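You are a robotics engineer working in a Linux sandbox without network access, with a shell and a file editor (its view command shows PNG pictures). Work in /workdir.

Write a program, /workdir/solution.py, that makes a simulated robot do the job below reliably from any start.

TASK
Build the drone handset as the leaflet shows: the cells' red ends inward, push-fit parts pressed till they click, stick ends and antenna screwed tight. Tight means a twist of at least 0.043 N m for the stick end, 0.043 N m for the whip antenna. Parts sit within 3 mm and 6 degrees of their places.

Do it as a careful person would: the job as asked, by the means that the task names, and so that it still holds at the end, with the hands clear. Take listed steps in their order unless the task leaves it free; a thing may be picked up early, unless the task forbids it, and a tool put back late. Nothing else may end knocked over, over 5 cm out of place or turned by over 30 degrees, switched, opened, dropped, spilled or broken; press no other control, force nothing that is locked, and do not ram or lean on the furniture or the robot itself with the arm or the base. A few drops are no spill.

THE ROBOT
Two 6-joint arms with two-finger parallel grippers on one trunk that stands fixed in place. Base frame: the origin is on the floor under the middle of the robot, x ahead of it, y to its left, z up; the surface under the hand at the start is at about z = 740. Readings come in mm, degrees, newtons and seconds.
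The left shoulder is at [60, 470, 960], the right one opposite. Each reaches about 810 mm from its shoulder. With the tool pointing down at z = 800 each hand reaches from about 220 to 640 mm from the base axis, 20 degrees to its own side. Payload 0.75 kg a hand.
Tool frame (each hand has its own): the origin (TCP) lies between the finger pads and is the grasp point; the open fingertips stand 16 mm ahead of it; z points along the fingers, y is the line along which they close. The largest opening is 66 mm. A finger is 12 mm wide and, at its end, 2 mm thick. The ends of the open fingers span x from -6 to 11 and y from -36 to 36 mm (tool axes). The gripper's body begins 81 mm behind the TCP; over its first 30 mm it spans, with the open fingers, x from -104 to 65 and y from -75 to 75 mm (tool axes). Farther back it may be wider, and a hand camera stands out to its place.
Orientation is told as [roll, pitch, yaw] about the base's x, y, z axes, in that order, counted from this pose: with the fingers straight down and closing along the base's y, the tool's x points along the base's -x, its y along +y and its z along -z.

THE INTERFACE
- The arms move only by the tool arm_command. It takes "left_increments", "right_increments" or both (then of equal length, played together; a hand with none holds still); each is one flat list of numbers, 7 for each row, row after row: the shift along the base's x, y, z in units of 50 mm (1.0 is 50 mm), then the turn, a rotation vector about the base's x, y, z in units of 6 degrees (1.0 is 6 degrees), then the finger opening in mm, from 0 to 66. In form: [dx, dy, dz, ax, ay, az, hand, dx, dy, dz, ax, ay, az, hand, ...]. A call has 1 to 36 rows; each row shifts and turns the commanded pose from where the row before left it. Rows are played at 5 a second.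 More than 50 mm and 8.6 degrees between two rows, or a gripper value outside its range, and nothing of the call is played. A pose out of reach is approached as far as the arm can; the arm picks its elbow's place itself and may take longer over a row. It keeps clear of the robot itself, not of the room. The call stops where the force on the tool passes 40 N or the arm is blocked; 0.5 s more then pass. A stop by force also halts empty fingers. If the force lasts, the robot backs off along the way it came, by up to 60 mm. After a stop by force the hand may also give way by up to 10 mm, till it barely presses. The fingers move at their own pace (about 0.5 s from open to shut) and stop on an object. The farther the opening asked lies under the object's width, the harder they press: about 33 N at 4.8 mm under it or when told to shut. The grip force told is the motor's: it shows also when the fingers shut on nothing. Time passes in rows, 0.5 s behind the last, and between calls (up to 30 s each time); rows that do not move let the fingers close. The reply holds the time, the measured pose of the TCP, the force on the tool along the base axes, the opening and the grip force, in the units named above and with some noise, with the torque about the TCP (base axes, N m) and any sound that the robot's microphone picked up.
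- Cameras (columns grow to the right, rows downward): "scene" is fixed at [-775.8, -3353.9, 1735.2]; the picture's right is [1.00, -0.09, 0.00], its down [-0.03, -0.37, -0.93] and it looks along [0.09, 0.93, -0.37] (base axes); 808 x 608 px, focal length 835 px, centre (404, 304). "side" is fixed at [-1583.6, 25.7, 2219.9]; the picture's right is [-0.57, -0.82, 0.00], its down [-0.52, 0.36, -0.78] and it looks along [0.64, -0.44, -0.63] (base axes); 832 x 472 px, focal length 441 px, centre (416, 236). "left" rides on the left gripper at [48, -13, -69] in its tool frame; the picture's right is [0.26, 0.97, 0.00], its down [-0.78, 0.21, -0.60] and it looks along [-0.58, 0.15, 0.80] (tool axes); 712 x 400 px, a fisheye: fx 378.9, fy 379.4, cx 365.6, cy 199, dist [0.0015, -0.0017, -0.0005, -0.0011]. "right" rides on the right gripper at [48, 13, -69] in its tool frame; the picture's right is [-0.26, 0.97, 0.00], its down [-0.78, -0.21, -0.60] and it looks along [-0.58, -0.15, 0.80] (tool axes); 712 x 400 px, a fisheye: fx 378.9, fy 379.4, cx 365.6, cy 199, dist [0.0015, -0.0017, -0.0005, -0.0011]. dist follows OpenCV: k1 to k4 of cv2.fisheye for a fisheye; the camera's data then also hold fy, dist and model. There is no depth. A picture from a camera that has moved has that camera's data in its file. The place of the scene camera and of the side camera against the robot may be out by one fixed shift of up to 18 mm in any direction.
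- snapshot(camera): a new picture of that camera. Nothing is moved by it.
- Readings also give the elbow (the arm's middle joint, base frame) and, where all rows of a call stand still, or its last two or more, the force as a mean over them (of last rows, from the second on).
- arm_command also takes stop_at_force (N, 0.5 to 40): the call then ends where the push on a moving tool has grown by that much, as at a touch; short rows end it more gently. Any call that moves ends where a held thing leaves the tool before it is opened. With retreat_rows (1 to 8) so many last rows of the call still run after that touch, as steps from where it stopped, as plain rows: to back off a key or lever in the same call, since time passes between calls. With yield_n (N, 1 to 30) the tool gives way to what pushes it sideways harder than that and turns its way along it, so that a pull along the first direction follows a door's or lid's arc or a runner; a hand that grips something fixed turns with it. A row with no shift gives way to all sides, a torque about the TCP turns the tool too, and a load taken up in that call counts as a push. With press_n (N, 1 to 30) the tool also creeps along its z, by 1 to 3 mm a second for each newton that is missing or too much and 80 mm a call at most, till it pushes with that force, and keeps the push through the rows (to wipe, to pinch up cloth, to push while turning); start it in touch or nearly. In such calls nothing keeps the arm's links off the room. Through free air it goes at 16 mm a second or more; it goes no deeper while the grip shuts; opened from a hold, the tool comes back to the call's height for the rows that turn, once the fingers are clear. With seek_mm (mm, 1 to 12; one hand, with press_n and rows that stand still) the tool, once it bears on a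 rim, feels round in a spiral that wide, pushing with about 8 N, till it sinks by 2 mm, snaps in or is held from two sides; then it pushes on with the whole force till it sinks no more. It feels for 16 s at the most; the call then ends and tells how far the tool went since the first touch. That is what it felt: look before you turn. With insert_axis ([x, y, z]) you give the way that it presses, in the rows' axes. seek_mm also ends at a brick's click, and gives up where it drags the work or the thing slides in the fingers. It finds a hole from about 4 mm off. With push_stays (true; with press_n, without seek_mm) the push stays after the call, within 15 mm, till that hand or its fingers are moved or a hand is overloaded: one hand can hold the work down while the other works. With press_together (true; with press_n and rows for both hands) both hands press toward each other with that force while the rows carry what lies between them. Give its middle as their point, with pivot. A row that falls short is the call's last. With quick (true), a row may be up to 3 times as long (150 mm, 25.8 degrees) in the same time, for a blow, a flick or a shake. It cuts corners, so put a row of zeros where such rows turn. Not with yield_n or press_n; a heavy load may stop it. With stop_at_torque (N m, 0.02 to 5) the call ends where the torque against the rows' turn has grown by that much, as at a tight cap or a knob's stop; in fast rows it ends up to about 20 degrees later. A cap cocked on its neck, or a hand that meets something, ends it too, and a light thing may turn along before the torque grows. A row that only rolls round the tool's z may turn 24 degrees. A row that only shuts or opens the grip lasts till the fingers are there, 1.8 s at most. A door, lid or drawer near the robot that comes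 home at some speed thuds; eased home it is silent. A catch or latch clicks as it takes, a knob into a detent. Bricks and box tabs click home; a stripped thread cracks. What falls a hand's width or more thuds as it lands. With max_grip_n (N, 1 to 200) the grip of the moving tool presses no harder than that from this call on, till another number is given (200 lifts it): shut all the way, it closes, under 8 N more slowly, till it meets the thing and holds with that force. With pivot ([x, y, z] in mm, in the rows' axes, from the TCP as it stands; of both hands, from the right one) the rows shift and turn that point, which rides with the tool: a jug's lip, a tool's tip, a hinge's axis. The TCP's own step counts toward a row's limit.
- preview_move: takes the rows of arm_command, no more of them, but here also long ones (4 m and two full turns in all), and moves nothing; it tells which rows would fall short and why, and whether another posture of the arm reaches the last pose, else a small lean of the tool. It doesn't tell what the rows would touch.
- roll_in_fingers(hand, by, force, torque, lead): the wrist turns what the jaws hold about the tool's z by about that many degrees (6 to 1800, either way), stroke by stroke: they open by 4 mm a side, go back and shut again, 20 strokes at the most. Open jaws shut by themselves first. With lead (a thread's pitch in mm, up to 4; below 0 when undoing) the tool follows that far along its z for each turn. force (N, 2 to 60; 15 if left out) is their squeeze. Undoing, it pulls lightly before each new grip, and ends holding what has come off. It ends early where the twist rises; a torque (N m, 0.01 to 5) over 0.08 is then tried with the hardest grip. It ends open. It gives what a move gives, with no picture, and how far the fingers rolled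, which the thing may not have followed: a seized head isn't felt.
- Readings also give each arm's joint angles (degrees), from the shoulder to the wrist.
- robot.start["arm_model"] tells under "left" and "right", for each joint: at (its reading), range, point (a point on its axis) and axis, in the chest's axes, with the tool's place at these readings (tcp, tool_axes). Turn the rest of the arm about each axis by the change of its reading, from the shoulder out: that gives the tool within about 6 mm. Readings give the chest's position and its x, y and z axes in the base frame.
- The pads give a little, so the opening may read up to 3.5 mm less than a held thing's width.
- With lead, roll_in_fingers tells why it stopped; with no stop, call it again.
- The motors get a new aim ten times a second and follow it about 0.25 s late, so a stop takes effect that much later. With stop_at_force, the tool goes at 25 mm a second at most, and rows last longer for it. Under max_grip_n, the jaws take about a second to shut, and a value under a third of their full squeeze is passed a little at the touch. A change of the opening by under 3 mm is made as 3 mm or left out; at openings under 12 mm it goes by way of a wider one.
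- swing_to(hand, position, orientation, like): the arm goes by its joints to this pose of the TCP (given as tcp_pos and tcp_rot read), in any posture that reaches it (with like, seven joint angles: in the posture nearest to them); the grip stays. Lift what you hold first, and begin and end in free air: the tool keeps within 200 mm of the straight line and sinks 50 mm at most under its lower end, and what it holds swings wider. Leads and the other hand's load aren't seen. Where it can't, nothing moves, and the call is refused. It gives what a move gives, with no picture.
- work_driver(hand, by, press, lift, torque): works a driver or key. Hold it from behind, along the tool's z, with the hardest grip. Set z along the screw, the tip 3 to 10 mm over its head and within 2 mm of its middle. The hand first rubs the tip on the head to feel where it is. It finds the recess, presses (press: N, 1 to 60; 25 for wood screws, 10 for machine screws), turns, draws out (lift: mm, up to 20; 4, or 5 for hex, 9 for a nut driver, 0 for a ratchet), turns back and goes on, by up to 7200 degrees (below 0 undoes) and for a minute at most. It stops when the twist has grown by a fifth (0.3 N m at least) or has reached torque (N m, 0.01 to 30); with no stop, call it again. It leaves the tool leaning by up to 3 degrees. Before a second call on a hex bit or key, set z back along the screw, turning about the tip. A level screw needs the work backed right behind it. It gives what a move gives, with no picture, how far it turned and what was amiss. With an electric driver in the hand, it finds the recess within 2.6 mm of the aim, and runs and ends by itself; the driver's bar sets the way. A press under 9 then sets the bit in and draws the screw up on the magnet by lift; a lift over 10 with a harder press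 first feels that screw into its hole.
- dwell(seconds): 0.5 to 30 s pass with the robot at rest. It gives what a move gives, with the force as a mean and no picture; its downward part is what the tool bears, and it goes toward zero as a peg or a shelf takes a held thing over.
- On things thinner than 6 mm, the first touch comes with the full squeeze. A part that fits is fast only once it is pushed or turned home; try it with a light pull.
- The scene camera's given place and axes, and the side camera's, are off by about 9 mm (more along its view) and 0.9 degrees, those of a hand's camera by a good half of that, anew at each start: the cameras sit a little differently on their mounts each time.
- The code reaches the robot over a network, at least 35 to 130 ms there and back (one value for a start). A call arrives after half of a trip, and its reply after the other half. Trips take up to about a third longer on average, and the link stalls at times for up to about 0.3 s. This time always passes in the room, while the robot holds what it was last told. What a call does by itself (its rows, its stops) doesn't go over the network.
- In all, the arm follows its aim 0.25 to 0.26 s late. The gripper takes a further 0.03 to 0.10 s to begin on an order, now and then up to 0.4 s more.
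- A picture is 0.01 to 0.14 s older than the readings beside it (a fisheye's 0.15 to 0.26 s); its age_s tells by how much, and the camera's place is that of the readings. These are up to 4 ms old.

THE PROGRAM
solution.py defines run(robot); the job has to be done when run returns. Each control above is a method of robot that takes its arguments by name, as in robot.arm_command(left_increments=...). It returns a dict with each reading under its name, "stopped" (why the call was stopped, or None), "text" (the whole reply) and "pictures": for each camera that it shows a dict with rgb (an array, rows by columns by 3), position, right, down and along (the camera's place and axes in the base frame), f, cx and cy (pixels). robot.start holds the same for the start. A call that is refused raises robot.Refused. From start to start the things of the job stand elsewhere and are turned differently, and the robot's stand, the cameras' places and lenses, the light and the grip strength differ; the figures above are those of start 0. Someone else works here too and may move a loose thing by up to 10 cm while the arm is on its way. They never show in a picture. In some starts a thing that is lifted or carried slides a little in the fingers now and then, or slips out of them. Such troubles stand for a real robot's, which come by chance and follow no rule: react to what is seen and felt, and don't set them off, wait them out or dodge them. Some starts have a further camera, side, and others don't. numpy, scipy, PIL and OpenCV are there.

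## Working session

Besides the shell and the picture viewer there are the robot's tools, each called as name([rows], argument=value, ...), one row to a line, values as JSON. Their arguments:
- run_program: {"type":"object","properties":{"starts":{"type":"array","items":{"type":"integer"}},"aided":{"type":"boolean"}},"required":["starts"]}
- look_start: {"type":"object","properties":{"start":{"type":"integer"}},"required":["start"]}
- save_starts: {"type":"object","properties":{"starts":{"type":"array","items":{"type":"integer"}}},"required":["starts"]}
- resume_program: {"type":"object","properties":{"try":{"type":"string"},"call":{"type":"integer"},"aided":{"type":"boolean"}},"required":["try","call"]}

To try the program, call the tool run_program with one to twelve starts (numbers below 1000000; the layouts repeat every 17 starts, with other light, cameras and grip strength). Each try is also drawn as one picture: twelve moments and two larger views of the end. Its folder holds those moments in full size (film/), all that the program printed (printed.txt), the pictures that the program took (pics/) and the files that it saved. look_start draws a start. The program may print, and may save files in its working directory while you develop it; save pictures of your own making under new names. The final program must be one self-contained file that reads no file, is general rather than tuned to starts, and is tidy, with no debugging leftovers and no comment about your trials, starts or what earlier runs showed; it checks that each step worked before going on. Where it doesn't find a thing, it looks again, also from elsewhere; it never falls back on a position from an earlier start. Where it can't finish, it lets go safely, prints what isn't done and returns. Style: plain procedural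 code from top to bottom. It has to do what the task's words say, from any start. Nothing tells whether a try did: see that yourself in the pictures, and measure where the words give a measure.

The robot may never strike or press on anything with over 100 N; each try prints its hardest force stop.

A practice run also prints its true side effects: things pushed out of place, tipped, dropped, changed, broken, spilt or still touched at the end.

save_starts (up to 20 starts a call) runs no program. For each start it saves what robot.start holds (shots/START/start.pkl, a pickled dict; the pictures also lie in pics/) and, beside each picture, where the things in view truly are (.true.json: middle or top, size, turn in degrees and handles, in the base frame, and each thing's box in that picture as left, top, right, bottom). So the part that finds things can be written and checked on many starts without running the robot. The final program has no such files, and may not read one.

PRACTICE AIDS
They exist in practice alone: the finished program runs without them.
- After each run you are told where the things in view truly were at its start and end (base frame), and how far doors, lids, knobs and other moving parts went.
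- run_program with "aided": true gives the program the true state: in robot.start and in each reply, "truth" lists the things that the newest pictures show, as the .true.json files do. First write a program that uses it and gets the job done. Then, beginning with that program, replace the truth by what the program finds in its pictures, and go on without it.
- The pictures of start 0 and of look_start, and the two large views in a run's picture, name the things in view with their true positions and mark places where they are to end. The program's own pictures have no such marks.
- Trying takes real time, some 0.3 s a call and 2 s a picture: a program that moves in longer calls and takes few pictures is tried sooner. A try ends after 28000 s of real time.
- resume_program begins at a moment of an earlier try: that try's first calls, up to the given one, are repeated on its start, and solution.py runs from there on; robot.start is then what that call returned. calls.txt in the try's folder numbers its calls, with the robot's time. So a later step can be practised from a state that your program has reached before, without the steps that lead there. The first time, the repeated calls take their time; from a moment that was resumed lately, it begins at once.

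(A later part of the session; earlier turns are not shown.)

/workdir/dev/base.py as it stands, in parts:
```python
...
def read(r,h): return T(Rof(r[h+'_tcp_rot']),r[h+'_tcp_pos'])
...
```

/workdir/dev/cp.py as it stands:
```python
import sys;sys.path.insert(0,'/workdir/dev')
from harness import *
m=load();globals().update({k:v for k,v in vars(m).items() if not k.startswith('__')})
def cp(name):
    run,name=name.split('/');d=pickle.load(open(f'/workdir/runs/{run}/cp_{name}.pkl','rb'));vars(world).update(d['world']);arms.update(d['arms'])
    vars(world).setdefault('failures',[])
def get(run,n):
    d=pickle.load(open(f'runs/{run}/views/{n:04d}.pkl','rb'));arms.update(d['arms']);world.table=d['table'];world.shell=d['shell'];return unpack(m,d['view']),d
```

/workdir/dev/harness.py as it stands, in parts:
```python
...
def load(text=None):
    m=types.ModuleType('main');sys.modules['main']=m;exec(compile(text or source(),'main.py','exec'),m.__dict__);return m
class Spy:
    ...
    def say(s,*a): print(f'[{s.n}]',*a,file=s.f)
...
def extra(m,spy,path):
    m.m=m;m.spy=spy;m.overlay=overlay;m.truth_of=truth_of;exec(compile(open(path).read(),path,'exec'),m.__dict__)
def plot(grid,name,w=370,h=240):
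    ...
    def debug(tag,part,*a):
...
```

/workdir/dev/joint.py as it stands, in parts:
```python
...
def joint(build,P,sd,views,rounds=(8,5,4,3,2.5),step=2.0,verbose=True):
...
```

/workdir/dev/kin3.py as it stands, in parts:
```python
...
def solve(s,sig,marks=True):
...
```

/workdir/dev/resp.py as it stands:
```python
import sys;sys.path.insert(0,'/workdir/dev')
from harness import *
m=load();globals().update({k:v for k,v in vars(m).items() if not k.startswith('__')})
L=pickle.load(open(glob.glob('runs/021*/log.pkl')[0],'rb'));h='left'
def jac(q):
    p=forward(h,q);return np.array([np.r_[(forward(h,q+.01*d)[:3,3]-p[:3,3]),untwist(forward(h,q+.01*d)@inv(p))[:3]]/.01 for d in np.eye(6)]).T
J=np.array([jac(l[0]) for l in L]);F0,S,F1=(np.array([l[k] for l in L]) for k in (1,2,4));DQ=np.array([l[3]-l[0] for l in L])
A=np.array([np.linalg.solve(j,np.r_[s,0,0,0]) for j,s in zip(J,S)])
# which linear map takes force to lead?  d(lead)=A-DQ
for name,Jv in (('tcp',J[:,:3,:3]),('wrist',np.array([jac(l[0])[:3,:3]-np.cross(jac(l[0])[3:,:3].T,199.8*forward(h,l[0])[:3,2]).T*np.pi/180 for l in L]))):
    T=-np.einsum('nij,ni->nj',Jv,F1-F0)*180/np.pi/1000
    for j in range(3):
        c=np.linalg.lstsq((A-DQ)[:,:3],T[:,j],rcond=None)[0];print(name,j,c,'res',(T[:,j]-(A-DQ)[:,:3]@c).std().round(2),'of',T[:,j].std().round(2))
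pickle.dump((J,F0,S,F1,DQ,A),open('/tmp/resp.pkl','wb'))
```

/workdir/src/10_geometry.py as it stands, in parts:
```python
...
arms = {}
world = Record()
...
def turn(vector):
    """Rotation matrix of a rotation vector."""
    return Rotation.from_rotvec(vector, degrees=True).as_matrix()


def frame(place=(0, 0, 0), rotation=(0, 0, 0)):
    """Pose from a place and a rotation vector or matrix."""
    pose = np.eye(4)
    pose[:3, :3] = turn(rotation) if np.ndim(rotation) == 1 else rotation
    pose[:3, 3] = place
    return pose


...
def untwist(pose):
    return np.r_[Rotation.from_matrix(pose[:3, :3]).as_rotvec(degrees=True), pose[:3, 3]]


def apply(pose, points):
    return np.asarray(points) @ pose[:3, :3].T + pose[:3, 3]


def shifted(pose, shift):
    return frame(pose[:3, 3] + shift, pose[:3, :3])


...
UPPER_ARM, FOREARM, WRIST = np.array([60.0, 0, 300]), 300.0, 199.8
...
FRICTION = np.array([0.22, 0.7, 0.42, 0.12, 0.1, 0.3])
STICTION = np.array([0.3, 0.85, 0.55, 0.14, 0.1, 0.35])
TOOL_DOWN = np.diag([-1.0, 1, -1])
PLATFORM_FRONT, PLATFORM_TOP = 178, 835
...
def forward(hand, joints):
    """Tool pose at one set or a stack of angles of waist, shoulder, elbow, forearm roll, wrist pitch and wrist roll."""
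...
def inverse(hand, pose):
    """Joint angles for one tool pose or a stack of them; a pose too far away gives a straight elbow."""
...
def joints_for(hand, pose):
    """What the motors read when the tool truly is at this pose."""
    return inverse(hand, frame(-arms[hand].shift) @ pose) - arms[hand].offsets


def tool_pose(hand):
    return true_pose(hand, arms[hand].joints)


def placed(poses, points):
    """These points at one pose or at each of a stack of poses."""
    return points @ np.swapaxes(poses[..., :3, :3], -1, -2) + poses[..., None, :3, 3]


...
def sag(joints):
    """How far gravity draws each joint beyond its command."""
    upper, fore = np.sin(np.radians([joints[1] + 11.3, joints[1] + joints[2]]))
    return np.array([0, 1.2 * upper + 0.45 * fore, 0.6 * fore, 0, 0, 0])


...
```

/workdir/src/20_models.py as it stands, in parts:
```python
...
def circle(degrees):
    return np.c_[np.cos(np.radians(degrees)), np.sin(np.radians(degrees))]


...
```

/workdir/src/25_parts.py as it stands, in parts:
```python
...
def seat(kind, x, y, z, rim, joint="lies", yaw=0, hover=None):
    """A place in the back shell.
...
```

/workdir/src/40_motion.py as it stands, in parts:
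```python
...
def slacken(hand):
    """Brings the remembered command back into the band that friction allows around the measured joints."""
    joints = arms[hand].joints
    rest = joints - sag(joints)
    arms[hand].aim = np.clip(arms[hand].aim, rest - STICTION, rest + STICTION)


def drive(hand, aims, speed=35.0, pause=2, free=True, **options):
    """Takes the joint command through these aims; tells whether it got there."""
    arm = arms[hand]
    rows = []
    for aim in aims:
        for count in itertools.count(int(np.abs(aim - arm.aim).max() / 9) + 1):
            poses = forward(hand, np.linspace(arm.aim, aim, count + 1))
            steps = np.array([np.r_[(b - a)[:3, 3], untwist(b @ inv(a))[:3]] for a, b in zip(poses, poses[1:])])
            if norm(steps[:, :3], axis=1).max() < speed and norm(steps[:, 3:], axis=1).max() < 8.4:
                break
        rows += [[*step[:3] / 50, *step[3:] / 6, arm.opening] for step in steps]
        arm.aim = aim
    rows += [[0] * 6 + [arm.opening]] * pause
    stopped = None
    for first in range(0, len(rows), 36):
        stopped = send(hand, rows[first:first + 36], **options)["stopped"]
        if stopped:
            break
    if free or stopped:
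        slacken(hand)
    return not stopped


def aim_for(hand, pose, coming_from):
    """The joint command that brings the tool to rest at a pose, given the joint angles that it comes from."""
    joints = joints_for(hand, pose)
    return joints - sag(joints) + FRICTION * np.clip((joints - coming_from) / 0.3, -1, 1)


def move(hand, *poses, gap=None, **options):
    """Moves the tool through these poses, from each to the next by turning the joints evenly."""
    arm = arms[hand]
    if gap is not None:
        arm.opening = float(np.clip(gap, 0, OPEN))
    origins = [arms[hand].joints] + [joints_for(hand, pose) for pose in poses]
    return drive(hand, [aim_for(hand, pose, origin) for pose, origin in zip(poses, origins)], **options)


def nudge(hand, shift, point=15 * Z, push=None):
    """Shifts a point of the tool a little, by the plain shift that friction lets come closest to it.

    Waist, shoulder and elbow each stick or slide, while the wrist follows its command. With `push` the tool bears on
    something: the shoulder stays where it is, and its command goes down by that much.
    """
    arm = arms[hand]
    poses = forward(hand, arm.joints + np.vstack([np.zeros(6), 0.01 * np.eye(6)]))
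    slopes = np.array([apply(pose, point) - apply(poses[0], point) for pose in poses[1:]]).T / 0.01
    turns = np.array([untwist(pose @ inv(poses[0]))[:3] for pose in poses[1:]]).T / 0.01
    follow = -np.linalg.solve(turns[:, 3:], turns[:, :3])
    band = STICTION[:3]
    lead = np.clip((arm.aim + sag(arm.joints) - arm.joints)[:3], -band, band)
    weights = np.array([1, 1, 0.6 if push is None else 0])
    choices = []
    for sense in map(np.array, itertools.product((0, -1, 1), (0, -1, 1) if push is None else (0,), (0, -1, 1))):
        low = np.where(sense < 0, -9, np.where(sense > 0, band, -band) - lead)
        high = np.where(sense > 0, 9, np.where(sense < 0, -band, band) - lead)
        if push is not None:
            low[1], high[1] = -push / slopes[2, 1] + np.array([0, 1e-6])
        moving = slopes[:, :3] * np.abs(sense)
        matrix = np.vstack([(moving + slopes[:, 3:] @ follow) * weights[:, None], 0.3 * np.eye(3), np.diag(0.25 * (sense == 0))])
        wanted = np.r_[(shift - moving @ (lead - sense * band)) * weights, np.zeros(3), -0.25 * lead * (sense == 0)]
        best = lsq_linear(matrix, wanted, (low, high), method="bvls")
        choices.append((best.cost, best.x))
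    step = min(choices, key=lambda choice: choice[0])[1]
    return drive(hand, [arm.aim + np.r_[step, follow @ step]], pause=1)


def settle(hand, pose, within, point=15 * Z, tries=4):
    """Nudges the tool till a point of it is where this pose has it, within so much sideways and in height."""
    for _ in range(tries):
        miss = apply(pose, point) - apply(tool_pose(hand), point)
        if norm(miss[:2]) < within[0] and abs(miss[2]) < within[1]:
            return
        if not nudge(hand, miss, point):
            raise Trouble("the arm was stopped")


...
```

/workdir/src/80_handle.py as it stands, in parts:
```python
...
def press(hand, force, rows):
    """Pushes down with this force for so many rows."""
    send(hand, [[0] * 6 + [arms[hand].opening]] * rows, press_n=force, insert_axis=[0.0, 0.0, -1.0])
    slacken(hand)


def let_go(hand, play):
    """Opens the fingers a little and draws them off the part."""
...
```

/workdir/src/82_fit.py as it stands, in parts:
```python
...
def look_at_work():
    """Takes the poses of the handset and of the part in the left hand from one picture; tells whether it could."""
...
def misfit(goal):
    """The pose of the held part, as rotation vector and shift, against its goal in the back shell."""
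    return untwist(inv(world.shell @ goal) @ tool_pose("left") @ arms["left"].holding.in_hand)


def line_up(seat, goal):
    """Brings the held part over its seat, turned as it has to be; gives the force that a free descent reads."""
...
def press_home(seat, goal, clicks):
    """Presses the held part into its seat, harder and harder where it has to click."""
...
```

View /tmp/m.jpg

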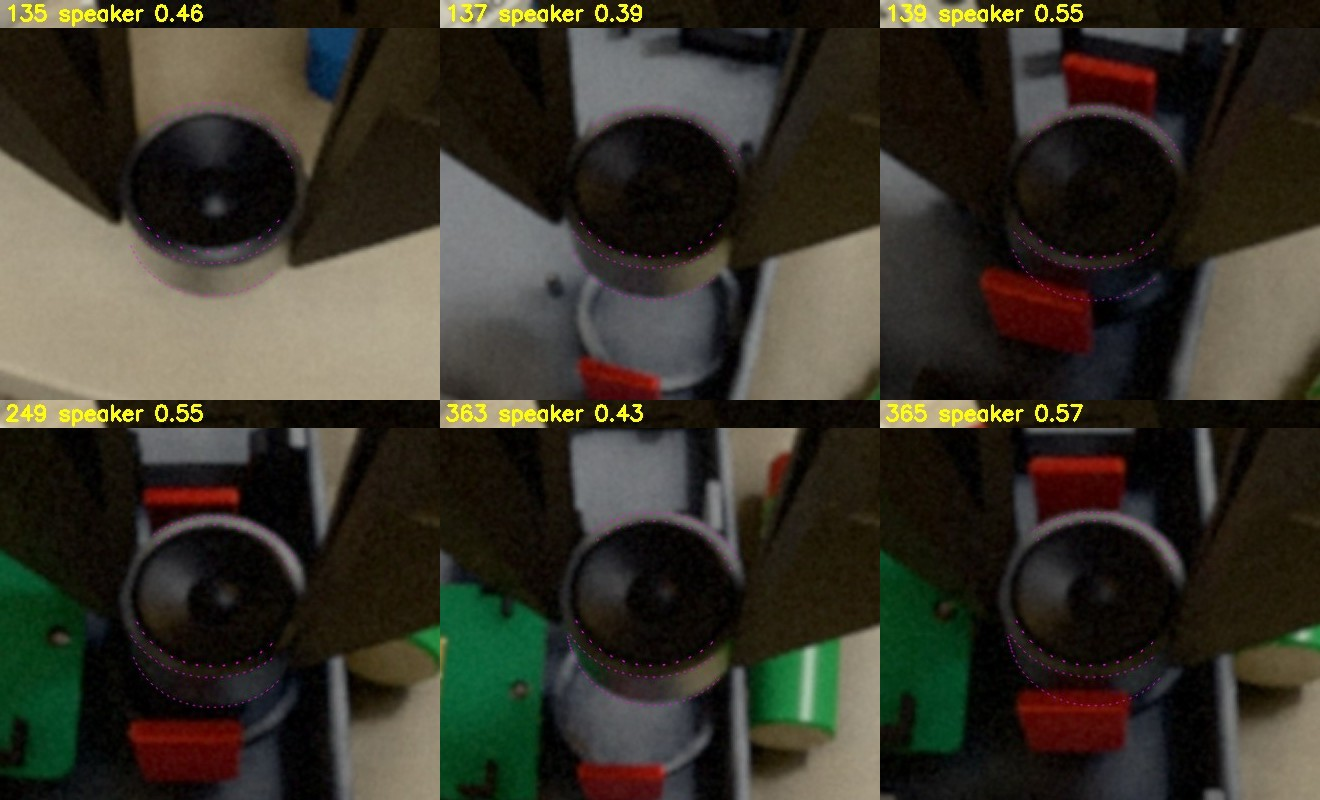

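```bash
cd /workdir && cat > dev/lead.py <<'E'
from cp import *
cp('025_start7/shell')
def pose_of(r,h): return frame(r[h+'_tcp_pos'],Rotation.from_euler('xyz',r[h+'_tcp_rot'],degrees=True).as_matrix()@TOOL_DOWN)
def torques(h,q,F,M):
    P=forward(h,q+np.vstack([np.zeros(6),.01*np.eye(6)]))
    J=np.array([np.r_[(p-P[0])[:3,3]/1000,np.radians(untwist(p@inv(P[0]))[:3])] for p in P[1:]])/np.radians(.01)
    return J@np.r_[F,M]
for run in sys.argv[1:]:
  L=pickle.load(open(f'/workdir/runs/{run}/log.pkl','rb'));h='left'
  segs=[];C=None;cur=[]
  for n,name,kw,r in L:
    if h+'_increments' not in kw: continue
    q=inverse(h,pose_of(r,h));tau=torques(h,q,r.get(h+'_mean force',r[h+'_ft_force']),r[h+'_moment'])
    if C is None or 'press_n' in kw or r['stopped']:
        C=forward(h,q-sag(q));segs.append(cur);cur=[];continue
    for row in np.reshape(kw[h+'_increments'],(-1,7)): C=frame(C[:3,3]+row[:3]*50,turn(row[3:6]*6)@C[:3,:3])
    cur.append((inverse(h,C)-q+sag(q),tau,q))
  segs=[s for s in segs+[cur] if len(s)>5]
  A=np.vstack([np.array([e[0] for e in s])-np.mean([e[0] for e in s],0) for s in segs]);T=np.vstack([np.array([e[1] for e in s])-np.mean([e[1] for e in s],0) for s in segs])
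  k=(A*T).sum(0)/(T*T).sum(0);allT=np.vstack([[e[1] for e in s] for s in segs])
  print(run,len(A),'deg/Nm',k,'Nm/deg',(A*T).sum(0)/(A*A).sum(0),'\n  res',np.median(np.abs(A-T*k),0)*1.48,'sd',A.std(0),'\n  tau 10/90',np.percentile(allT,10,0),np.percentile(allT,90,0))
  if run==sys.argv[1]: plot([[(T[np.argsort(T[:,j]),j],A[np.argsort(T[:,j]),j]) for j in js] for js in ((0,1,2),(3,4,5))],'/tmp/p.png')
E
cd dev && python3 lead.py 027_start2 031_start7 030_start7
```

```text
027_start2 1125 deg/Nm [-0.58 -0.27 -0.12  0.68 -0.11 -3.81] Nm/deg [-0.39 -0.97 -1.24  0.07 -0.45 -0.09] 
  res [0.22 0.57 0.44 0.27 0.35 0.31] sd [0.27 0.67 0.61 0.41 0.59 0.54] 
  tau 10/90 [-0.26 -1.42 -2.48 -0.18 -1.6  -0.11] [0.28 2.08 2.97 0.18 1.89 0.12]Traceback (most recent call last):
  File "/workdir/dev/lead.py", line 11, in <module>
    for n,name,kw,r in L:
        ^^^^^^^^^^^
ValueError: too many values to unpack (expected 4)
```

View /tmp/p.png

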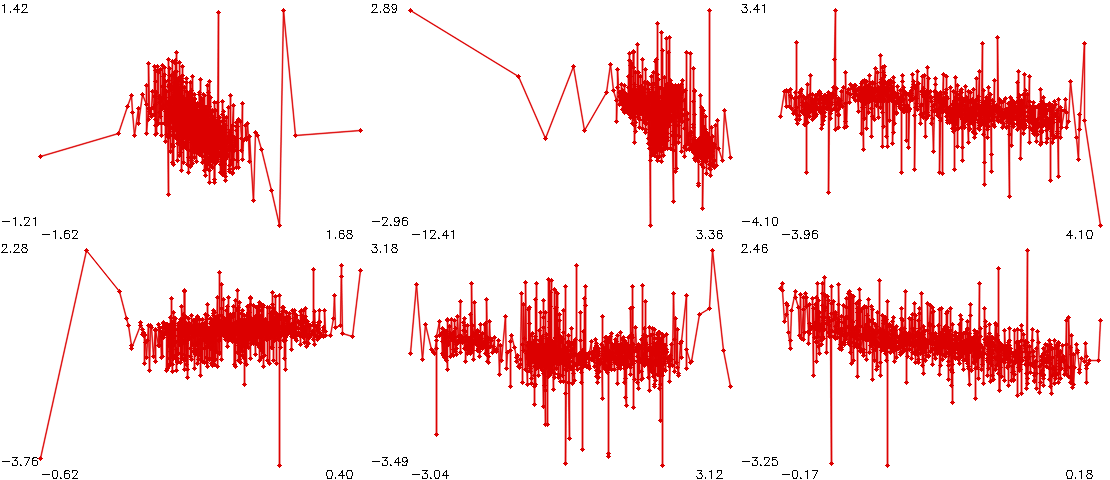

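```bash
cd /workdir && python3 dev/resp.py; python3 - <<'E'
import pickle,numpy as np
np.set_printoptions(precision=2,suppress=True,linewidth=200)
J,F0,S,F1,DQ,A=pickle.load(open('/tmp/resp.pkl','rb'))
for a in (0,70,140):
    s=slice(a,a+70);D=(A-DQ)[s];dF=(F1-F0)[s]
    print('sd of lead change',D.std(0),' of DQ',DQ[s].std(0),'of A',A[s].std(0))
    c=np.linalg.lstsq(D,dF,rcond=None)[0];print('dF on leads\n',c.T,'res',(dF-D@c).std(0),'of',dF.std(0))
    c=np.linalg.lstsq(dF,D,rcond=None)[0];print(' leads res given dF',(D-dF@c).std(0))
E
```

```text
tcp 0 [ 1.06  0.06 -0.15] res 0.34 of 0.38
tcp 1 [-0.22  1.37  3.2 ] res 0.81 of 1.19
tcp 2 [ 0.17 -0.9   4.99] res 1.23 of 2.28
wrist 0 [ 1.04 -0.02  0.02] res 0.32 of 0.36
wrist 1 [-0.24  2.68  0.3 ] res 0.47 of 0.95
wrist 2 [0.15 0.41 2.09] res 0.49 of 0.8
sd of lead change [0.14 0.23 0.28 0.05 0.14 0.14]  of DQ [0.04 0.05 0.23 0.05 0.23 0.08] of A [0.14 0.24 0.37 0.02 0.28 0.15]
dF on leads
 [[-0.6  -4.96 13.22  4.73  7.17  2.16]
 [ 0.04  2.4  -8.   -1.31 -4.56 -4.04]
 [-0.37  4.73  2.61 -4.41  1.41 -0.65]] res [2.   1.17 0.95] of [4.59 2.75 1.31]
 leads res given dF [0.12 0.13 0.15 0.05 0.13 0.12]
sd of lead change [0.11 0.38 0.45 0.04 0.18 0.13]  of DQ [0.04 0.18 0.68 0.04 0.44 0.06] of A [0.11 0.43 0.82 0.01 0.47 0.12]
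dF on leads
 [[-17.4   -4.15  24.42  -4.63  32.88  12.18]
 [ 10.51   3.21 -15.84   5.18 -20.96  -9.67]
 [  0.63   3.59   2.99  -4.54   0.77  -2.68]] res [3.64 2.42 0.92] of [9.88 6.59 1.35]
 leads res given dF [0.09 0.19 0.25 0.04 0.16 0.11]
sd of lead change [0.19 0.36 0.27 0.08 0.16 0.21]  of DQ [0.07 0.11 0.16 0.07 0.25 0.09] of A [0.22 0.41 0.32 0.03 0.32 0.24]
dF on leads
 [[ 6.96 -4.    9.17 -5.65  1.94 -6.85]
 [-6.52  1.88 -4.69  0.98 -0.21  4.01]
 [-0.17  7.13  3.54  4.92  1.45  0.58]] res [1.42 0.79 0.77] of [3.73 1.96 2.06]
 leads res given dF [0.16 0.11 0.13 0.07 0.13 0.18]
```

```bash
cd /workdir && cat > dev/lead.py <<'E'
from cp import *
cp('025_start7/shell')
def pose_of(r,h): return frame(r[h+'_tcp_pos'],Rotation.from_euler('xyz',r[h+'_tcp_rot'],degrees=True).as_matrix()@TOOL_DOWN)
def torques(h,q,F,back):
    P=forward(h,q+np.vstack([np.zeros(6),.01*np.eye(6)]));p=placed(P,np.array([[0,0,-back]]))[:,0]
    return (p[1:]-p[0])/1000/np.radians(.01)@F
for back in (0,100,150,200,250):
 for run in sys.argv[1:]:
  L=pickle.load(open(f'/workdir/runs/{run}/log.pkl','rb'));h='left';last=None;A=[];T=[];all_=[]
  for n,name,kw,r in L:
    if h+'_increments' not in kw: continue
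    q=inverse(h,pose_of(r,h));tau=torques(h,q,r.get(h+'_mean force',r[h+'_ft_force']),back);rows=np.reshape(kw[h+'_increments'],(-1,7))
    if last and 'press_n' not in kw and not r['stopped'] and np.abs(q-last[0]).max()<8:
        C=forward(h,last[0])
        for row in rows: C=frame(C[:3,3]+row[:3]*50,turn(row[3:6]*6)@C[:3,:3])
        A.append(inverse(h,C)-q+sag(q)-sag(last[0]));T.append(tau-last[1]);all_.append(tau)
    last=q,tau
  A,T=np.array(A)[:,:3],np.array(T)[:,:3];k=-np.median(np.abs(A),0)/np.median(np.abs(T),0)
  print(back,run,len(A),'deg/Nm',k,(A*T).sum(0)/(T*T).sum(0),'res',np.median(np.abs(A-T*k),0)*1.48,'sd',A.std(0),'tau 5/95',np.percentile(all_,5,0)[:3],np.percentile(all_,95,0)[:3])
E
cd dev && python3 lead.py 027_start2 030_start7
```

```text
0 027_start2 674 deg/Nm [-0.45 -0.12 -0.16] [-0.3  -0.31 -0.15] res [0.16 0.29 0.22] sd [0.18 0.81 0.41] tau 5/95 [-0.42 -1.74 -1.65] [0.41 2.59 2.98]
0 030_start7 186 deg/Nm [-0.45 -0.12 -0.15] [-0.29 -0.23 -0.15] res [0.14 0.23 0.22] sd [0.25 0.62 0.44] tau 5/95 [-0.71 -3.02 -2.73] [0.66 2.37 3.07]
100 027_start2 674 deg/Nm [-0.46 -0.17 -0.21] [-0.32 -0.33 -0.19] res [0.16 0.27 0.2 ] sd [0.18 0.81 0.41] tau 5/95 [-0.4  -1.69 -1.38] [0.41 2.59 2.09]
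100 030_start7 186 deg/Nm [-0.45 -0.16 -0.2 ] [-0.38 -0.29 -0.2 ] res [0.14 0.24 0.21] sd [0.25 0.62 0.44] tau 5/95 [-0.62 -2.87 -1.95] [0.66 2.23 2.19]
150 027_start2 674 deg/Nm [-0.46 -0.24 -0.25] [-0.33 -0.32 -0.22] res [0.16 0.27 0.21] sd [0.18 0.81 0.41] tau 5/95 [-0.4  -1.73 -1.2 ] [0.41 2.59 1.66]
150 030_start7 186 deg/Nm [-0.46 -0.2  -0.22] [-0.42 -0.31 -0.23] res [0.14 0.25 0.21] sd [0.25 0.62 0.44] tau 5/95 [-0.59 -2.59 -1.63] [0.6  2.27 1.76]
200 027_start2 674 deg/Nm [-0.46 -0.3  -0.27] [-0.33 -0.3  -0.24] res [0.16 0.28 0.22] sd [0.18 0.81 0.41] tau 5/95 [-0.4  -1.92 -1.04] [0.41 2.61 1.42]
200 030_start7 186 deg/Nm [-0.45 -0.22 -0.25] [-0.45 -0.31 -0.26] res [0.14 0.25 0.21] sd [0.25 0.62 0.44] tau 5/95 [-0.55 -2.5  -1.46] [0.64 2.37 1.5 ]
250 027_start2 674 deg/Nm [-0.46 -0.24 -0.29] [-0.33 -0.28 -0.23] res [0.16 0.37 0.25] sd [0.18 0.81 0.41] tau 5/95 [-0.4  -2.21 -0.95] [0.42 2.66 1.39]
250 030_start7 186 deg/Nm [-0.45 -0.18 -0.3 ] [-0.46 -0.3  -0.29] res [0.14 0.24 0.23] sd [0.25 0.62 0.44] tau 5/95 [-0.53 -2.5  -1.34] [0.67 2.56 1.41]
```

```bash
cd /workdir && python3 - <<'E'
import re
p='src/40_motion.py';s=open(p).read()
s=s.replace('''def drive(hand, aims,''','''def leverage(hand, point):
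    """How far a point of the tool shifts, and how far the tool turns, for one degree of each joint."""
    poses = forward(hand, arms[hand].joints + np.vstack([np.zeros(6), 0.01 * np.eye(6)]))
    return (np.array([apply(pose, point) - apply(poses[0], point) for pose in poses[1:]]).T / 0.01,
            np.array([untwist(pose @ inv(poses[0]))[:3] for pose in poses[1:]]).T / 0.01)


def feel_aim(hand):
    """Tells the joint command from the force reading, after the robot has changed that command by itself."""
    arm = arms[hand]
    torques = np.degrees((arm.force + Z) @ leverage(hand, -WRIST * Z)[0]) / 1000
    arm.aim = arm.joints - sag(arm.joints) - GIVE * torques


def drive(hand, aims,''')
s=s.replace('''    if free or stopped:
        slacken(hand)
''','''    if stopped:
        feel_aim(hand)
    elif free:
        slacken(hand)
''')
s=s.replace('''    origins = [arms[hand].joints] + [joints_for(hand, pose) for pose in poses]
    return drive(hand, [aim_for(hand, pose, origin) for pose, origin in zip(poses, origins)], **options)
''','''    stations = [arm.joints] + [joints_for(hand, pose) for pose in poses]
    leads = [FRICTION * np.clip((end - start) / 0.3, -1, 1) for start, end in zip(stations, stations[1:])]
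    aims = [joints - sag(joints) + lead for joints, lead in zip(stations, leads[:1] + leads) if poses]
    return drive(hand, aims if options.get("speed", 35) <= 15 else aims[1:], **options)
''')
a=s.index('def aim_for');b=s.index('def move(');s=s[:a]+s[b:]
a=s.index('def nudge');b=s.index('def settle')
s=s[:a]+'''def nudge(hand, shift, point=15 * Z):
    """Shifts a point of the tool a little, by the plain shift that friction lets come closest to it.

    Waist, shoulder and elbow each stick or slide, while the wrist follows its command.
    """
    arm = arms[hand]
    slopes, turns = leverage(hand, point)
    follow = -np.linalg.solve(turns[:, 3:], turns[:, :3])
    band, weights = STICTION[:3], np.array([1, 1, 0.6])
    lead = np.clip((arm.aim + sag(arm.joints) - arm.joints)[:3], -band, band)
    choices = []
    for sense in map(np.array, itertools.product((0, -1, 1), repeat=3)):
        low = np.where(sense < 0, -9, np.where(sense > 0, band, -band) - lead)
        high = np.where(sense > 0, 9, np.where(sense < 0, -band, band) - lead)
        moving = slopes[:, :3] * np.abs(sense)
        matrix = np.vstack([(moving + slopes[:, 3:] @ follow) * weights[:, None], 0.3 * np.eye(3), np.diag(0.25 * (sense == 0))])
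        wanted = np.r_[(shift - moving @ (lead - sense * band)) * weights, np.zeros(3), -0.25 * lead * (sense == 0)]
        best = lsq_linear(matrix, wanted, (low, high), method="bvls")
        choices.append((best.cost, best.x))
    step = min(choices, key=lambda choice: choice[0])[1]
    return drive(hand, [arm.aim + np.r_[step, follow @ step]], pause=1)


def hop(hand, shift, yaw, point, rise):
    """Lifts the tool by `rise` and lowers it again, with a point of it shifted; only shoulder and wrist take part."""
    arm, (slopes, turns) = arms[hand], leverage(hand, point)
    step, used = np.zeros(6), [1, 3, 4, 5]
    step[used] = np.linalg.solve(np.vstack([slopes, turns[2]])[:, used], np.r_[shift, yaw])
    up = np.eye(6)[1] / slopes[2, 1]
    lift = up * (rise - 2 * STICTION[1] * slopes[2, 1])
    aim = arm.aim + step
    way = [arm.aim + lift, aim + lift - up * min(0, shift[2]), aim + 3 * up] if rise else []
    return drive(hand, way + [aim], free=False, pause=1)


'''+s[b:]
open(p,'w').write(s)
p='src/10_geometry.py';s=open(p).read()
s=s.replace('TOOL_DOWN =','GIVE = np.array([0.5, 0.38, 0.36, 0, 0, 0])\nTOOL_DOWN =',1);open(p,'w').write(s)
p='src/80_handle.py';s=open(p).read()
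s=s.replace('''insert_axis=[0.0, 0.0, -1.0])
    slacken(hand)''','''insert_axis=[0.0, 0.0, -1.0])
    feel_aim(hand)''');open(p,'w').write(s)
E
grep -n "aim_for" src/*.py
cat > dev/enter3.py <<'E'
def toward(goal, bias): return (world.shell @ goal)[:3, :3] @ ((bias - misfit(goal)[3:]) * [1, 1, 0])
def insert(seat, plan):
    arm = arms["left"]; part = arm.holding; goal = plan.goal; rng = np.random.default_rng(3)
    for trial in range(7):
        if trial == 0: free=line_up(seat, goal)
        else:
            move("left", world.shell @ goal @ frame((seat.hover + 4) * Z) @ inv(part.in_hand), speed=8); before = world.shell; look_at_work()
            spy.say('# E lift drift', untwist(inv(before) @ world.shell)[[2, 3, 4]].round(1), 'free', free)
        point=part.in_hand[:3,3]
        for k in range(5):
            error = misfit(goal); gap = error[5] - seat.rim
            if gap < 4.5 and norm(error[3:5]) < 1.5: break
            nudge("left", toward(goal, 0 * Z) - np.clip(gap - 3, -2, 4) * Z, point)
        out = [];touches=0
        for n in range(24):
            error = misfit(goal); gap = error[5] - seat.rim; load=arm.force[2]-free
            out.append(f'({error[3]:.1f} {error[4]:.1f} z{gap:.1f} F{load:.0f})')
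            if gap < -min(2.2, 0.5 * seat.rim): break
            if load>2 and gap<2:
                touches+=1;before = world.shell; look_at_work(); d=untwist(inv(before) @ world.shell)
                if norm(d[3:5])>.5: out.append(f'd{d[3]:.1f},{d[4]:.1f}')
                offset=np.r_[circle(137.5*touches)[0],0]*min(1,.1*max(0,touches-3))
                hop("left",.7*toward(goal,offset)+np.clip((load-4)/3,-1,1.5)*Z,0,point,2)
            elif gap>1: hop("left",.8*toward(goal,0*Z)-(gap+1.5)*Z,0,point,.5)
            else: hop("left",-1.6*Z,0,point,0)
        before = world.shell; look_at_work()
        spy.say('# E', part.kind, 'nudges',k,'touches', touches, 'drift', untwist(inv(before) @ world.shell)[[2, 3, 4]].round(1), 'seen', misfit(goal)[3:5].round(1), ' '.join(out))
        if trial < 6: move("left", shifted(tool_pose("left"), (3 - gap) * Z), speed=8, pause=0)
    clicks = world.clicks
    press_home(seat, goal, clicks); debug("home", None, world.clicks - clicks, misfit(goal))
    before=tool_pose('left');let_go("left", plan.release); part.seat = goal;spy.say('# E off',(tool_pose('left')-before)[:3,3])
E
cat > solution.py <<'E'
import sys;sys.path.insert(0,'/workdir/dev')
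from harness import *
def hook(m,spy): spy.cap=1300;extra(m,spy,'/workdir/dev/enter3.py')
def run(robot): drive(robot,'025_start7/shell',[6,11,0],hook)
E
```

```text
(no output)
```

resume_program(try="025_start7", call=126, aided=false)

```text
start 7: the program ran to its end; ended at 816 s after 432 calls; force stops 0; side effects: none; picture: runs/034_start7/film.png
truly, at the start (base frame, mm): main board middle [394.0, 436.0, 746.0], turned -144.0 degrees; round speaker middle [273.0, -37.0, 745.0], turned 30.0 degrees; round cell middle [320.0, 149.0, 749.0], turned -119.0 degrees; stick gimbal middle [317.0, 53.0, 763.0], turned -159.0 degrees; round cell middle [403.0, -203.0, 749.0], turned -37.0 degrees; stick gimbal middle [346.0, 259.0, 763.0], turned 135.0 degrees; radio module middle [325.0, -197.0, 747.0], turned 167.0 degrees; cooling fan middle [363.0, -24.0, 744.0], turned -95.0 degrees; display middle [435.0, -285.0, 750.0], turned 35.0 degrees; stick end middle [655.0, 151.0, 746.0], turned -162.0 degrees; trim knob middle [745.0, -260.0, 747.0], turned 111.0 degrees; stick end middle [622.0, -61.0, 746.0], turned 104.0 degrees; trim knob middle [324.0, -46.0, 747.0], turned 142.0 degrees; toggle switch middle [316.0, -290.0, 747.0], turned -22.0 degrees; toggle switch middle [551.0, -131.0, 749.0], turned 137.0 degrees; toggle switch middle [543.0, -161.0, 749.0], turned -180.0 degrees
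truly, at the end (base frame, mm): main board middle [446.0, 439.0, 746.0], turned -85.0 degrees; round cell middle [320.0, 149.0, 749.0], turned -119.0 degrees; stick gimbal middle [317.0, 53.0, 763.0], turned -159.0 degrees; round cell middle [403.0, -203.0, 749.0], turned -37.0 degrees; stick gimbal middle [438.0, 93.0, 769.0], turned 94.0 degrees; radio module middle [325.0, -197.0, 747.0], turned 167.0 degrees; cooling fan middle [363.0, -24.0, 744.0], turned -95.0 degrees; display middle [435.0, -285.0, 750.0], turned 35.0 degrees; stick end middle [622.0, -61.0, 746.0], turned 104.0 degrees; trim knob middle [324.0, -46.0, 747.0], turned 142.0 degrees; toggle switch middle [316.0, -290.0, 747.0], turned -22.0 degrees; toggle switch middle [652.0, -235.0, 747.0], turned 153.0 degrees; handset front shell middle [562.0, 435.0, 755.0], turned -102.0 degrees; whip antenna middle [495.0, -284.0, 786.0], turned -90.0 degrees; boxed camera middle [330.0, -468.0, 756.0], turned -90.0 degrees; boxed receiver middle [333.0, -386.0, 751.0], turned -93.0 degrees
SKIPPED the main board could not be fitted
{'arm_command': 579, 'snapshot': 239} calls 558 sim 816.1 real 1003 fitted 2
```

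```bash
cd /workdir && grep -E "# (E|SEAT|pressed|home|TROU|END|SKIP)|snap" runs/034*/trace.txt | sed -E -e 's/  */ /g' -e 's/\[ /[/g' | cut -c1-520
```

```text
[126] # SEAT 6 speaker real 0
[183] # E speaker nudges 0 touches 20 drift [-0. 0.2 0.2] seen [-0.3 -0.5] (-1.2 -0.7 z4.1 F0) (-2.4 0.8 z0.8 F5) (-1.7 0.5 z1.4 F4) (-2.2 0.3 z1.1 F6) (-2.0 0.1 z1.2 F4) (-1.8 -0.5 z1.7 F4) (-1.5 -1.1 z2.1 F4) (0.6 0.8 z1.9 F10) d0.3,0.7 (-0.1 0.0 z2.2 F6) (0.1 0.2 z1.9 F12) (-0.1 0.2 z2.5 F9) (-0.7 0.3 z0.4 F16) (-1.1 -0.0 z-0.0 F9) (-1.1 0.0 z0.6 F5) (-2.4 -1.1 z0.5 F7) (-2.0 -0.8 z0.8 F4) (-2.4 -0.4 z0.6 F3) (-1.0 0.1 z0.5 F6) (-1.5 -0.0 z0.2 F4) (-2.7 -1.4 z0.1 F2) (-1.1 -0.0 z0.6 F4) (-1.3 -0.3 z0.2 F4) (-1.3
[186] # E lift drift [-1.2 -1.6 -2.4] free 3.4
[235] # E speaker nudges 2 touches 22 drift [0. -0.2 -0.3] seen [0.1 0.1] (-1.2 -0.2 z2.0 F0) (0.7 0.9 z1.7 F5) (0.3 0.5 z1.9 F2) (-0.7 0.6 z1.5 F2) (-1.7 -0.0 z1.3 F4) (-1.8 -0.4 z0.9 F3) (-1.9 -0.5 z0.9 F3) (-1.4 0.1 z1.2 F6) (-1.8 -0.5 z1.2 F3) (-1.8 -0.3 z1.3 F4) (-1.9 -0.3 z1.0 F4) (-1.7 -0.4 z1.2 F3) (-2.1 -0.0 z1.2 F6) (-1.8 0.3 z1.4 F5) (-1.7 0.2 z1.5 F3) (-1.2 0.1 z1.6 F5) (-1.4 -0.1 z1.8 F3) (-1.5 -0.0 z1.4 F7) (-2.2 -0.7 z1.3 F1) (-1.1 0.3 z1.2 F6) (-1.2 -0.1 z1.3 F6) (-1.1 0.1 z1.4 F4) (-1.2 0.2 z1.7 F5
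[238] # E lift drift [0. 0.4 0.4] free 3.4
[285] # E speaker nudges 2 touches 20 drift [0.1 0.1 0.1] seen [-0.4 -0. ] (0.7 -0.6 z2.9 F-5) (2.1 1.4 z4.7 F-1) (1.2 0.5 z1.6 F4) d1.8,0.0 (-1.9 -0.3 z1.4 F4) (-1.7 0.1 z1.4 F4) (-1.9 -0.3 z1.2 F4) (-1.2 0.2 z1.4 F4) d0.6,0.6 (-2.1 -0.3 z1.3 F2) (-1.4 0.1 z1.3 F5) (-2.2 -0.2 z1.3 F2) (-3.2 -0.9 z0.5 F4) (-2.7 -0.7 z0.3 F5) (-1.5 -0.4 z-0.1 F4) d0.9,0.1 (-2.0 0.0 z0.1 F4) d0.5,0.7 (-1.9 -0.2 z-0.2 F5) (-1.3 -0.0 z-0.6 F2) d0.7,0.5 (-0.2 0.6 z-0.4 F4) d1.4,0.8 (-2.1 -0.2 z-0.4 F4) (-2.1 -0.2 z-0.4 F5) (-2.0 -0.3 z-
[288] # E lift drift [0.4 0.6 0.1] free 3.4
[311] # E speaker nudges 1 touches 9 drift [-0. -0. 0.] seen [-0.2 -0.1] (-0.1 0.9 z4.2 F-0) (3.0 3.1 z1.9 F1) (1.7 1.3 z2.0 F3) d1.1,0.6 (-1.0 0.2 z1.6 F4) (-2.2 -0.6 z-1.0 F-1) (-2.1 -0.5 z-1.5 F3) (-1.5 0.2 z-1.7 F2) d0.6,0.7 (-2.4 -0.2 z-1.7 F5) (-1.4 -0.0 z-1.6 F5) d0.3,0.6 (-1.6 -0.4 z-1.7 F4) (-1.5 0.0 z-1.7 F4) (-1.5 -0.2 z-1.9 F5) (-1.8 -0.1 z-2.1 F4)
[314] # E lift drift [-0.2 -0.4 -0.4] free 3.4
[340] # E speaker nudges 2 touches 9 drift [0. -0.1 -0. ] seen [0. -0.] (-0.7 -0.8 z2.1 F-6) (1.1 2.9 z6.9 F-0) (1.3 0.5 z1.2 F1) (1.0 0.5 z1.1 F5) d0.6,0.2 (-1.5 0.6 z1.3 F5) (-1.1 1.1 z1.2 F6) (-1.1 -0.2 z0.9 F3) (-3.4 -1.1 z-1.2 F2) (-3.4 -1.1 z-1.3 F4) d-0.4,-0.7 (-2.4 0.1 z-1.6 F5) (-1.6 0.2 z-1.7 F3) d0.4,0.4 (-2.1 -0.4 z-1.6 F4) (-1.4 -0.3 z-1.5 F1) (-1.1 -0.0 z-1.7 F5) (-1.6 -0.1 z-2.1 F4)
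[343] # E lift drift [0. 0.1 -0.1] free 3.4
[353] # E speaker nudges 2 touches 2 drift [-0. -0.2 -0.1] seen [0.1 0.2] (0.1 -0.3 z3.7 F-1) (0.2 -0.3 z1.3 F4) (-0.7 -0.0 z1.2 F4) (-1.6 -0.7 z-0.8 F0) (-1.5 -0.2 z-1.8 F0) (-1.7 -0.1 z-2.2 F3)
[356] # E lift drift [0.4 0.9 -0.3] free 3.4
[370] # E speaker nudges 3 touches 3 drift [-0. 0.1 -0.1] seen [-0.9 0.1] (-0.3 -0.3 z3.0 F-4) (1.5 2.4 z4.2 F-1) (2.5 1.8 z0.2 F2) (2.5 1.9 z0.1 F3) d0.2,0.8 (-0.2 0.9 z1.4 F2) (0.6 0.9 z1.3 F7) (-1.0 0.3 z0.9 F6) (-2.4 0.0 z-2.3 F2)
[371] # pressed 6 0 [-0. -0.3 -0.7 -2.3 0.4 1.4]
[372] # pressed 13 0 [0.1 -0.4 -0.8 -1.6 0.9 1.2]
[373] # pressed 19 0 [0.1 -0.4 -0.8 -1.4 1.1 0.7]
[374] # pressed 23 0 [0.1 -0.4 -0.8 -1.3 1.3 0.6]
[375] # home 0 [-0.1 -0.2 -0.7 -2.2 0.4 0.9]
[377] # E off [-0.43 -4.99 30.18]
[377] # SEAT 11 gimbal real 644
[397] # E gimbal nudges 1 touches 0 drift [0.1 -0.6 -0.1] seen [0. -0.8] (-0.9 1.1 z1.9 F-1) (0.2 0.3 z-0.7 F0) (0.3 0.2 z-1.8 F0) (-0.3 1.2 z-5.4 F-1)
[400] # E lift drift [-0.2 -0.2 -0.3] free 2.9
[413] # E gimbal nudges 3 touches 2 drift [0. 0.2 -0. ] seen [0.6 -0.5] (-0.1 -0.2 z3.4 F-3) (1.8 -3.2 z5.3 F-1) (0.4 -0.6 z-0.8 F-1) (1.0 -1.5 z-1.2 F2) (1.1 -1.7 z-1.3 F3) (1.5 -0.5 z-0.5 F1) (1.5 -0.5 z-0.7 F3) (0.3 1.2 z-3.4 F-1)
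[416] # E lift drift [-0.1 -0.9 0. ] free 2.9
[425] # E gimbal nudges 3 touches 1 drift [-0.1 -0.3 -0.2] seen [0.3 -0.1] (-0.9 0.6 z1.9 F-8) (3.6 -4.3 z14.5 F-1) (0.8 -0.8 z-1.4 F3) d-0.7,-0.1 (0.4 1.4 z-1.4 F1) (-0.1 1.8 z-3.5 F0)
[428] # E lift drift [-0.1 -0.1 0. ] free 2.9
[444] # E gimbal nudges 4 touches 2 drift [-0.1 -0.6 -0.5] seen [-0.2 -0.3] (-0.9 0.8 z0.7 F-3) (-0.9 0.4 z0.7 F-1) (-0.3 0.1 z0.2 F-1) (0.2 -0.6 z0.1 F0) (0.8 -1.4 z-0.1 F-0) (0.4 -1.5 z-1.3 F0) (0.5 -1.8 z-1.4 F2) (0.8 -2.1 z-1.5 F4) (0.8 -1.4 z-0.4 F2) (-0.7 1.8 z-3.8 F-0)
[447] # E lift drift [-0.7 -1. -0.9] free 2.9
[459] # E gimbal nudges 4 touches 2 drift [0. -0.2 -0.1] seen [-0. -0.3] (0.6 -0.0 z3.5 F-1) (2.3 -4.4 z2.1 F-1) (-1.3 -0.5 z-0.6 F1) (-1.3 -0.5 z-0.7 F3) (0.0 -0.7 z-0.5 F3) (-0.3 1.3 z-2.8 F0)
[462] # E lift drift [-0. -0.2 -0.4] free 2.9
[468] # E gimbal nudges 3 touches 0 drift [0. -0. -0.2] seen [-0. -1.1] (-0.3 -0.9 z3.4 F-1) (1.5 -3.6 z1.2 F-0) (-0.3 0.4 z-2.4 F0)
[471] # E lift drift [-0.1 -0.1 -0.1] free 2.9
[476] # E gimbal nudges 2 touches 0 drift [0. 0. 0.3] seen [-0.3 -0.1] (-0.5 0.1 z2.8 F-8) (2.7 -4.8 z13.6 F0) (-0.2 1.5 z-4.8 F-1)
[477] # pressed 6 0 [-0.4 -0.4 -0.1 0.5 0.4 -0.5]
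[478] # pressed 6 0 [-0.4 -0.4 -0.1 0.6 0.4 -0.4]
[479] # home 0 [-0.4 -0.4 -0.1 0.5 0.4 -0.3]
[481] # E off [2.47 -2.04 34.54]
[481] # SEAT 0 main board real 881
[558] # SKIPPED the main board could not be fitted
```

```bash
cd /workdir && W=150 ./tr 034 189 205; C=440x400 ./mont 034 3 1.0 192 194 196 303 305 353
```

```text
[189] l 5 [374.8,139.6,769.5] [0.2,5.1,-89.6] F [-5.4,6.8,8.6] g 24.3 30.2 t 292.4 
[190] # handset 5 0.42 1081.13 [ 0.2 -0.1 -0. -0.1 0.2 0.1]
[190] # work speaker 0.28 [-0. 0. 0. -0. 0. -0.] TRUE 
[191] l 5 [374.5,140.0,769.4] [0.1,5.4,-89.6] F [-5.4,5.4,5.8] g 24.3 29.7 t 295.0 
[192] # handset 5 0.41 1079.98 [-0.2 0.2 0.1 -0.3 -0.3 -0.2]
[192] # work speaker 0.32 [ 0. -0. 0. -0. 0.1 0. ] TRUE 
[193] l 5 [374.3,141.1,768.9] [0.1,5.7,-89.6] F [-2.5,2.8,5.7] g 24.3 29.7 t 297.6 
[194] # handset 5 0.4 1081.69 [ 0.1 -0.2 -0.1 0.3 0.1 0. ]
[194] # work speaker 0.34 [-0. -0.1 -0. 0. -0. -0. ] TRUE 
[195] l 5 [373.8,141.8,768.5] [-0.2,6.0,-89.5] F [-5.5,6.7,7.8] g 24.3 29.7 t 300.2 
[196] # handset 5 0.42 1080.68 [ 0.1 -0.1 -0. 0.1 0.2 0. ]
[196] # work speaker 0.38 [-0. -0.1 -0. 0. -0. -0. ] TRUE 
[197] l 5 [373.6,141.9,768.1] [-0.1,5.9,-89.5] F [2.2,-3.0,6.5] g 24.3 29.9 t 303.2 
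[198] # handset 5 0.41 1081.21 [ 0. 0. 0. 0.1 0.1 -0.1]
[198] # work speaker 0.39 [-0. -0. -0. 0.1 -0.1 -0.1] TRUE 
[199] l 5 [373.7,141.8,767.9] [-0.1,5.9,-89.5] F [1.2,-1.2,6.4] g 24.3 30.6 t 306.0 
[200] # handset 5 0.41 1079.65 [-0. 0. 0.1 0.2 0. 0.2]
[200] # work speaker 0.44 [ 0. -0. 0. 0.1 0. -0.1] TRUE 
[201] l 5 [374.3,141.1,768.4] [0.1,5.6,-89.5] F [0.0,0.3,8.9] g 24.3 29.5 t 308.6 
[202] # handset 5 0.42 1073.01 [ 0. -0. -0. 0.1 -0.1 -0.2]
[202] # work speaker 0.47 [ 0. -0. 0. 0. -0. -0.1] TRUE 
[203] l 5 [373.6,141.3,768.0] [0.1,5.8,-89.5] F [-4.6,5.4,6.6] g 24.3 30.4 t 311.1 
[204] # handset 5 0.41 1077.94 [-0.1 0.1 0. -0.3 -0.1 -0.3]
[204] # work speaker 0.47 [ 0. -0. 0. 0. 0. -0.] TRUE 
[205] l 5 [373.7,141.5,767.9] [0.1,5.8,-89.5] F [0.8,-1.0,7.7] g 24.3 29.8 t 313.8 
```

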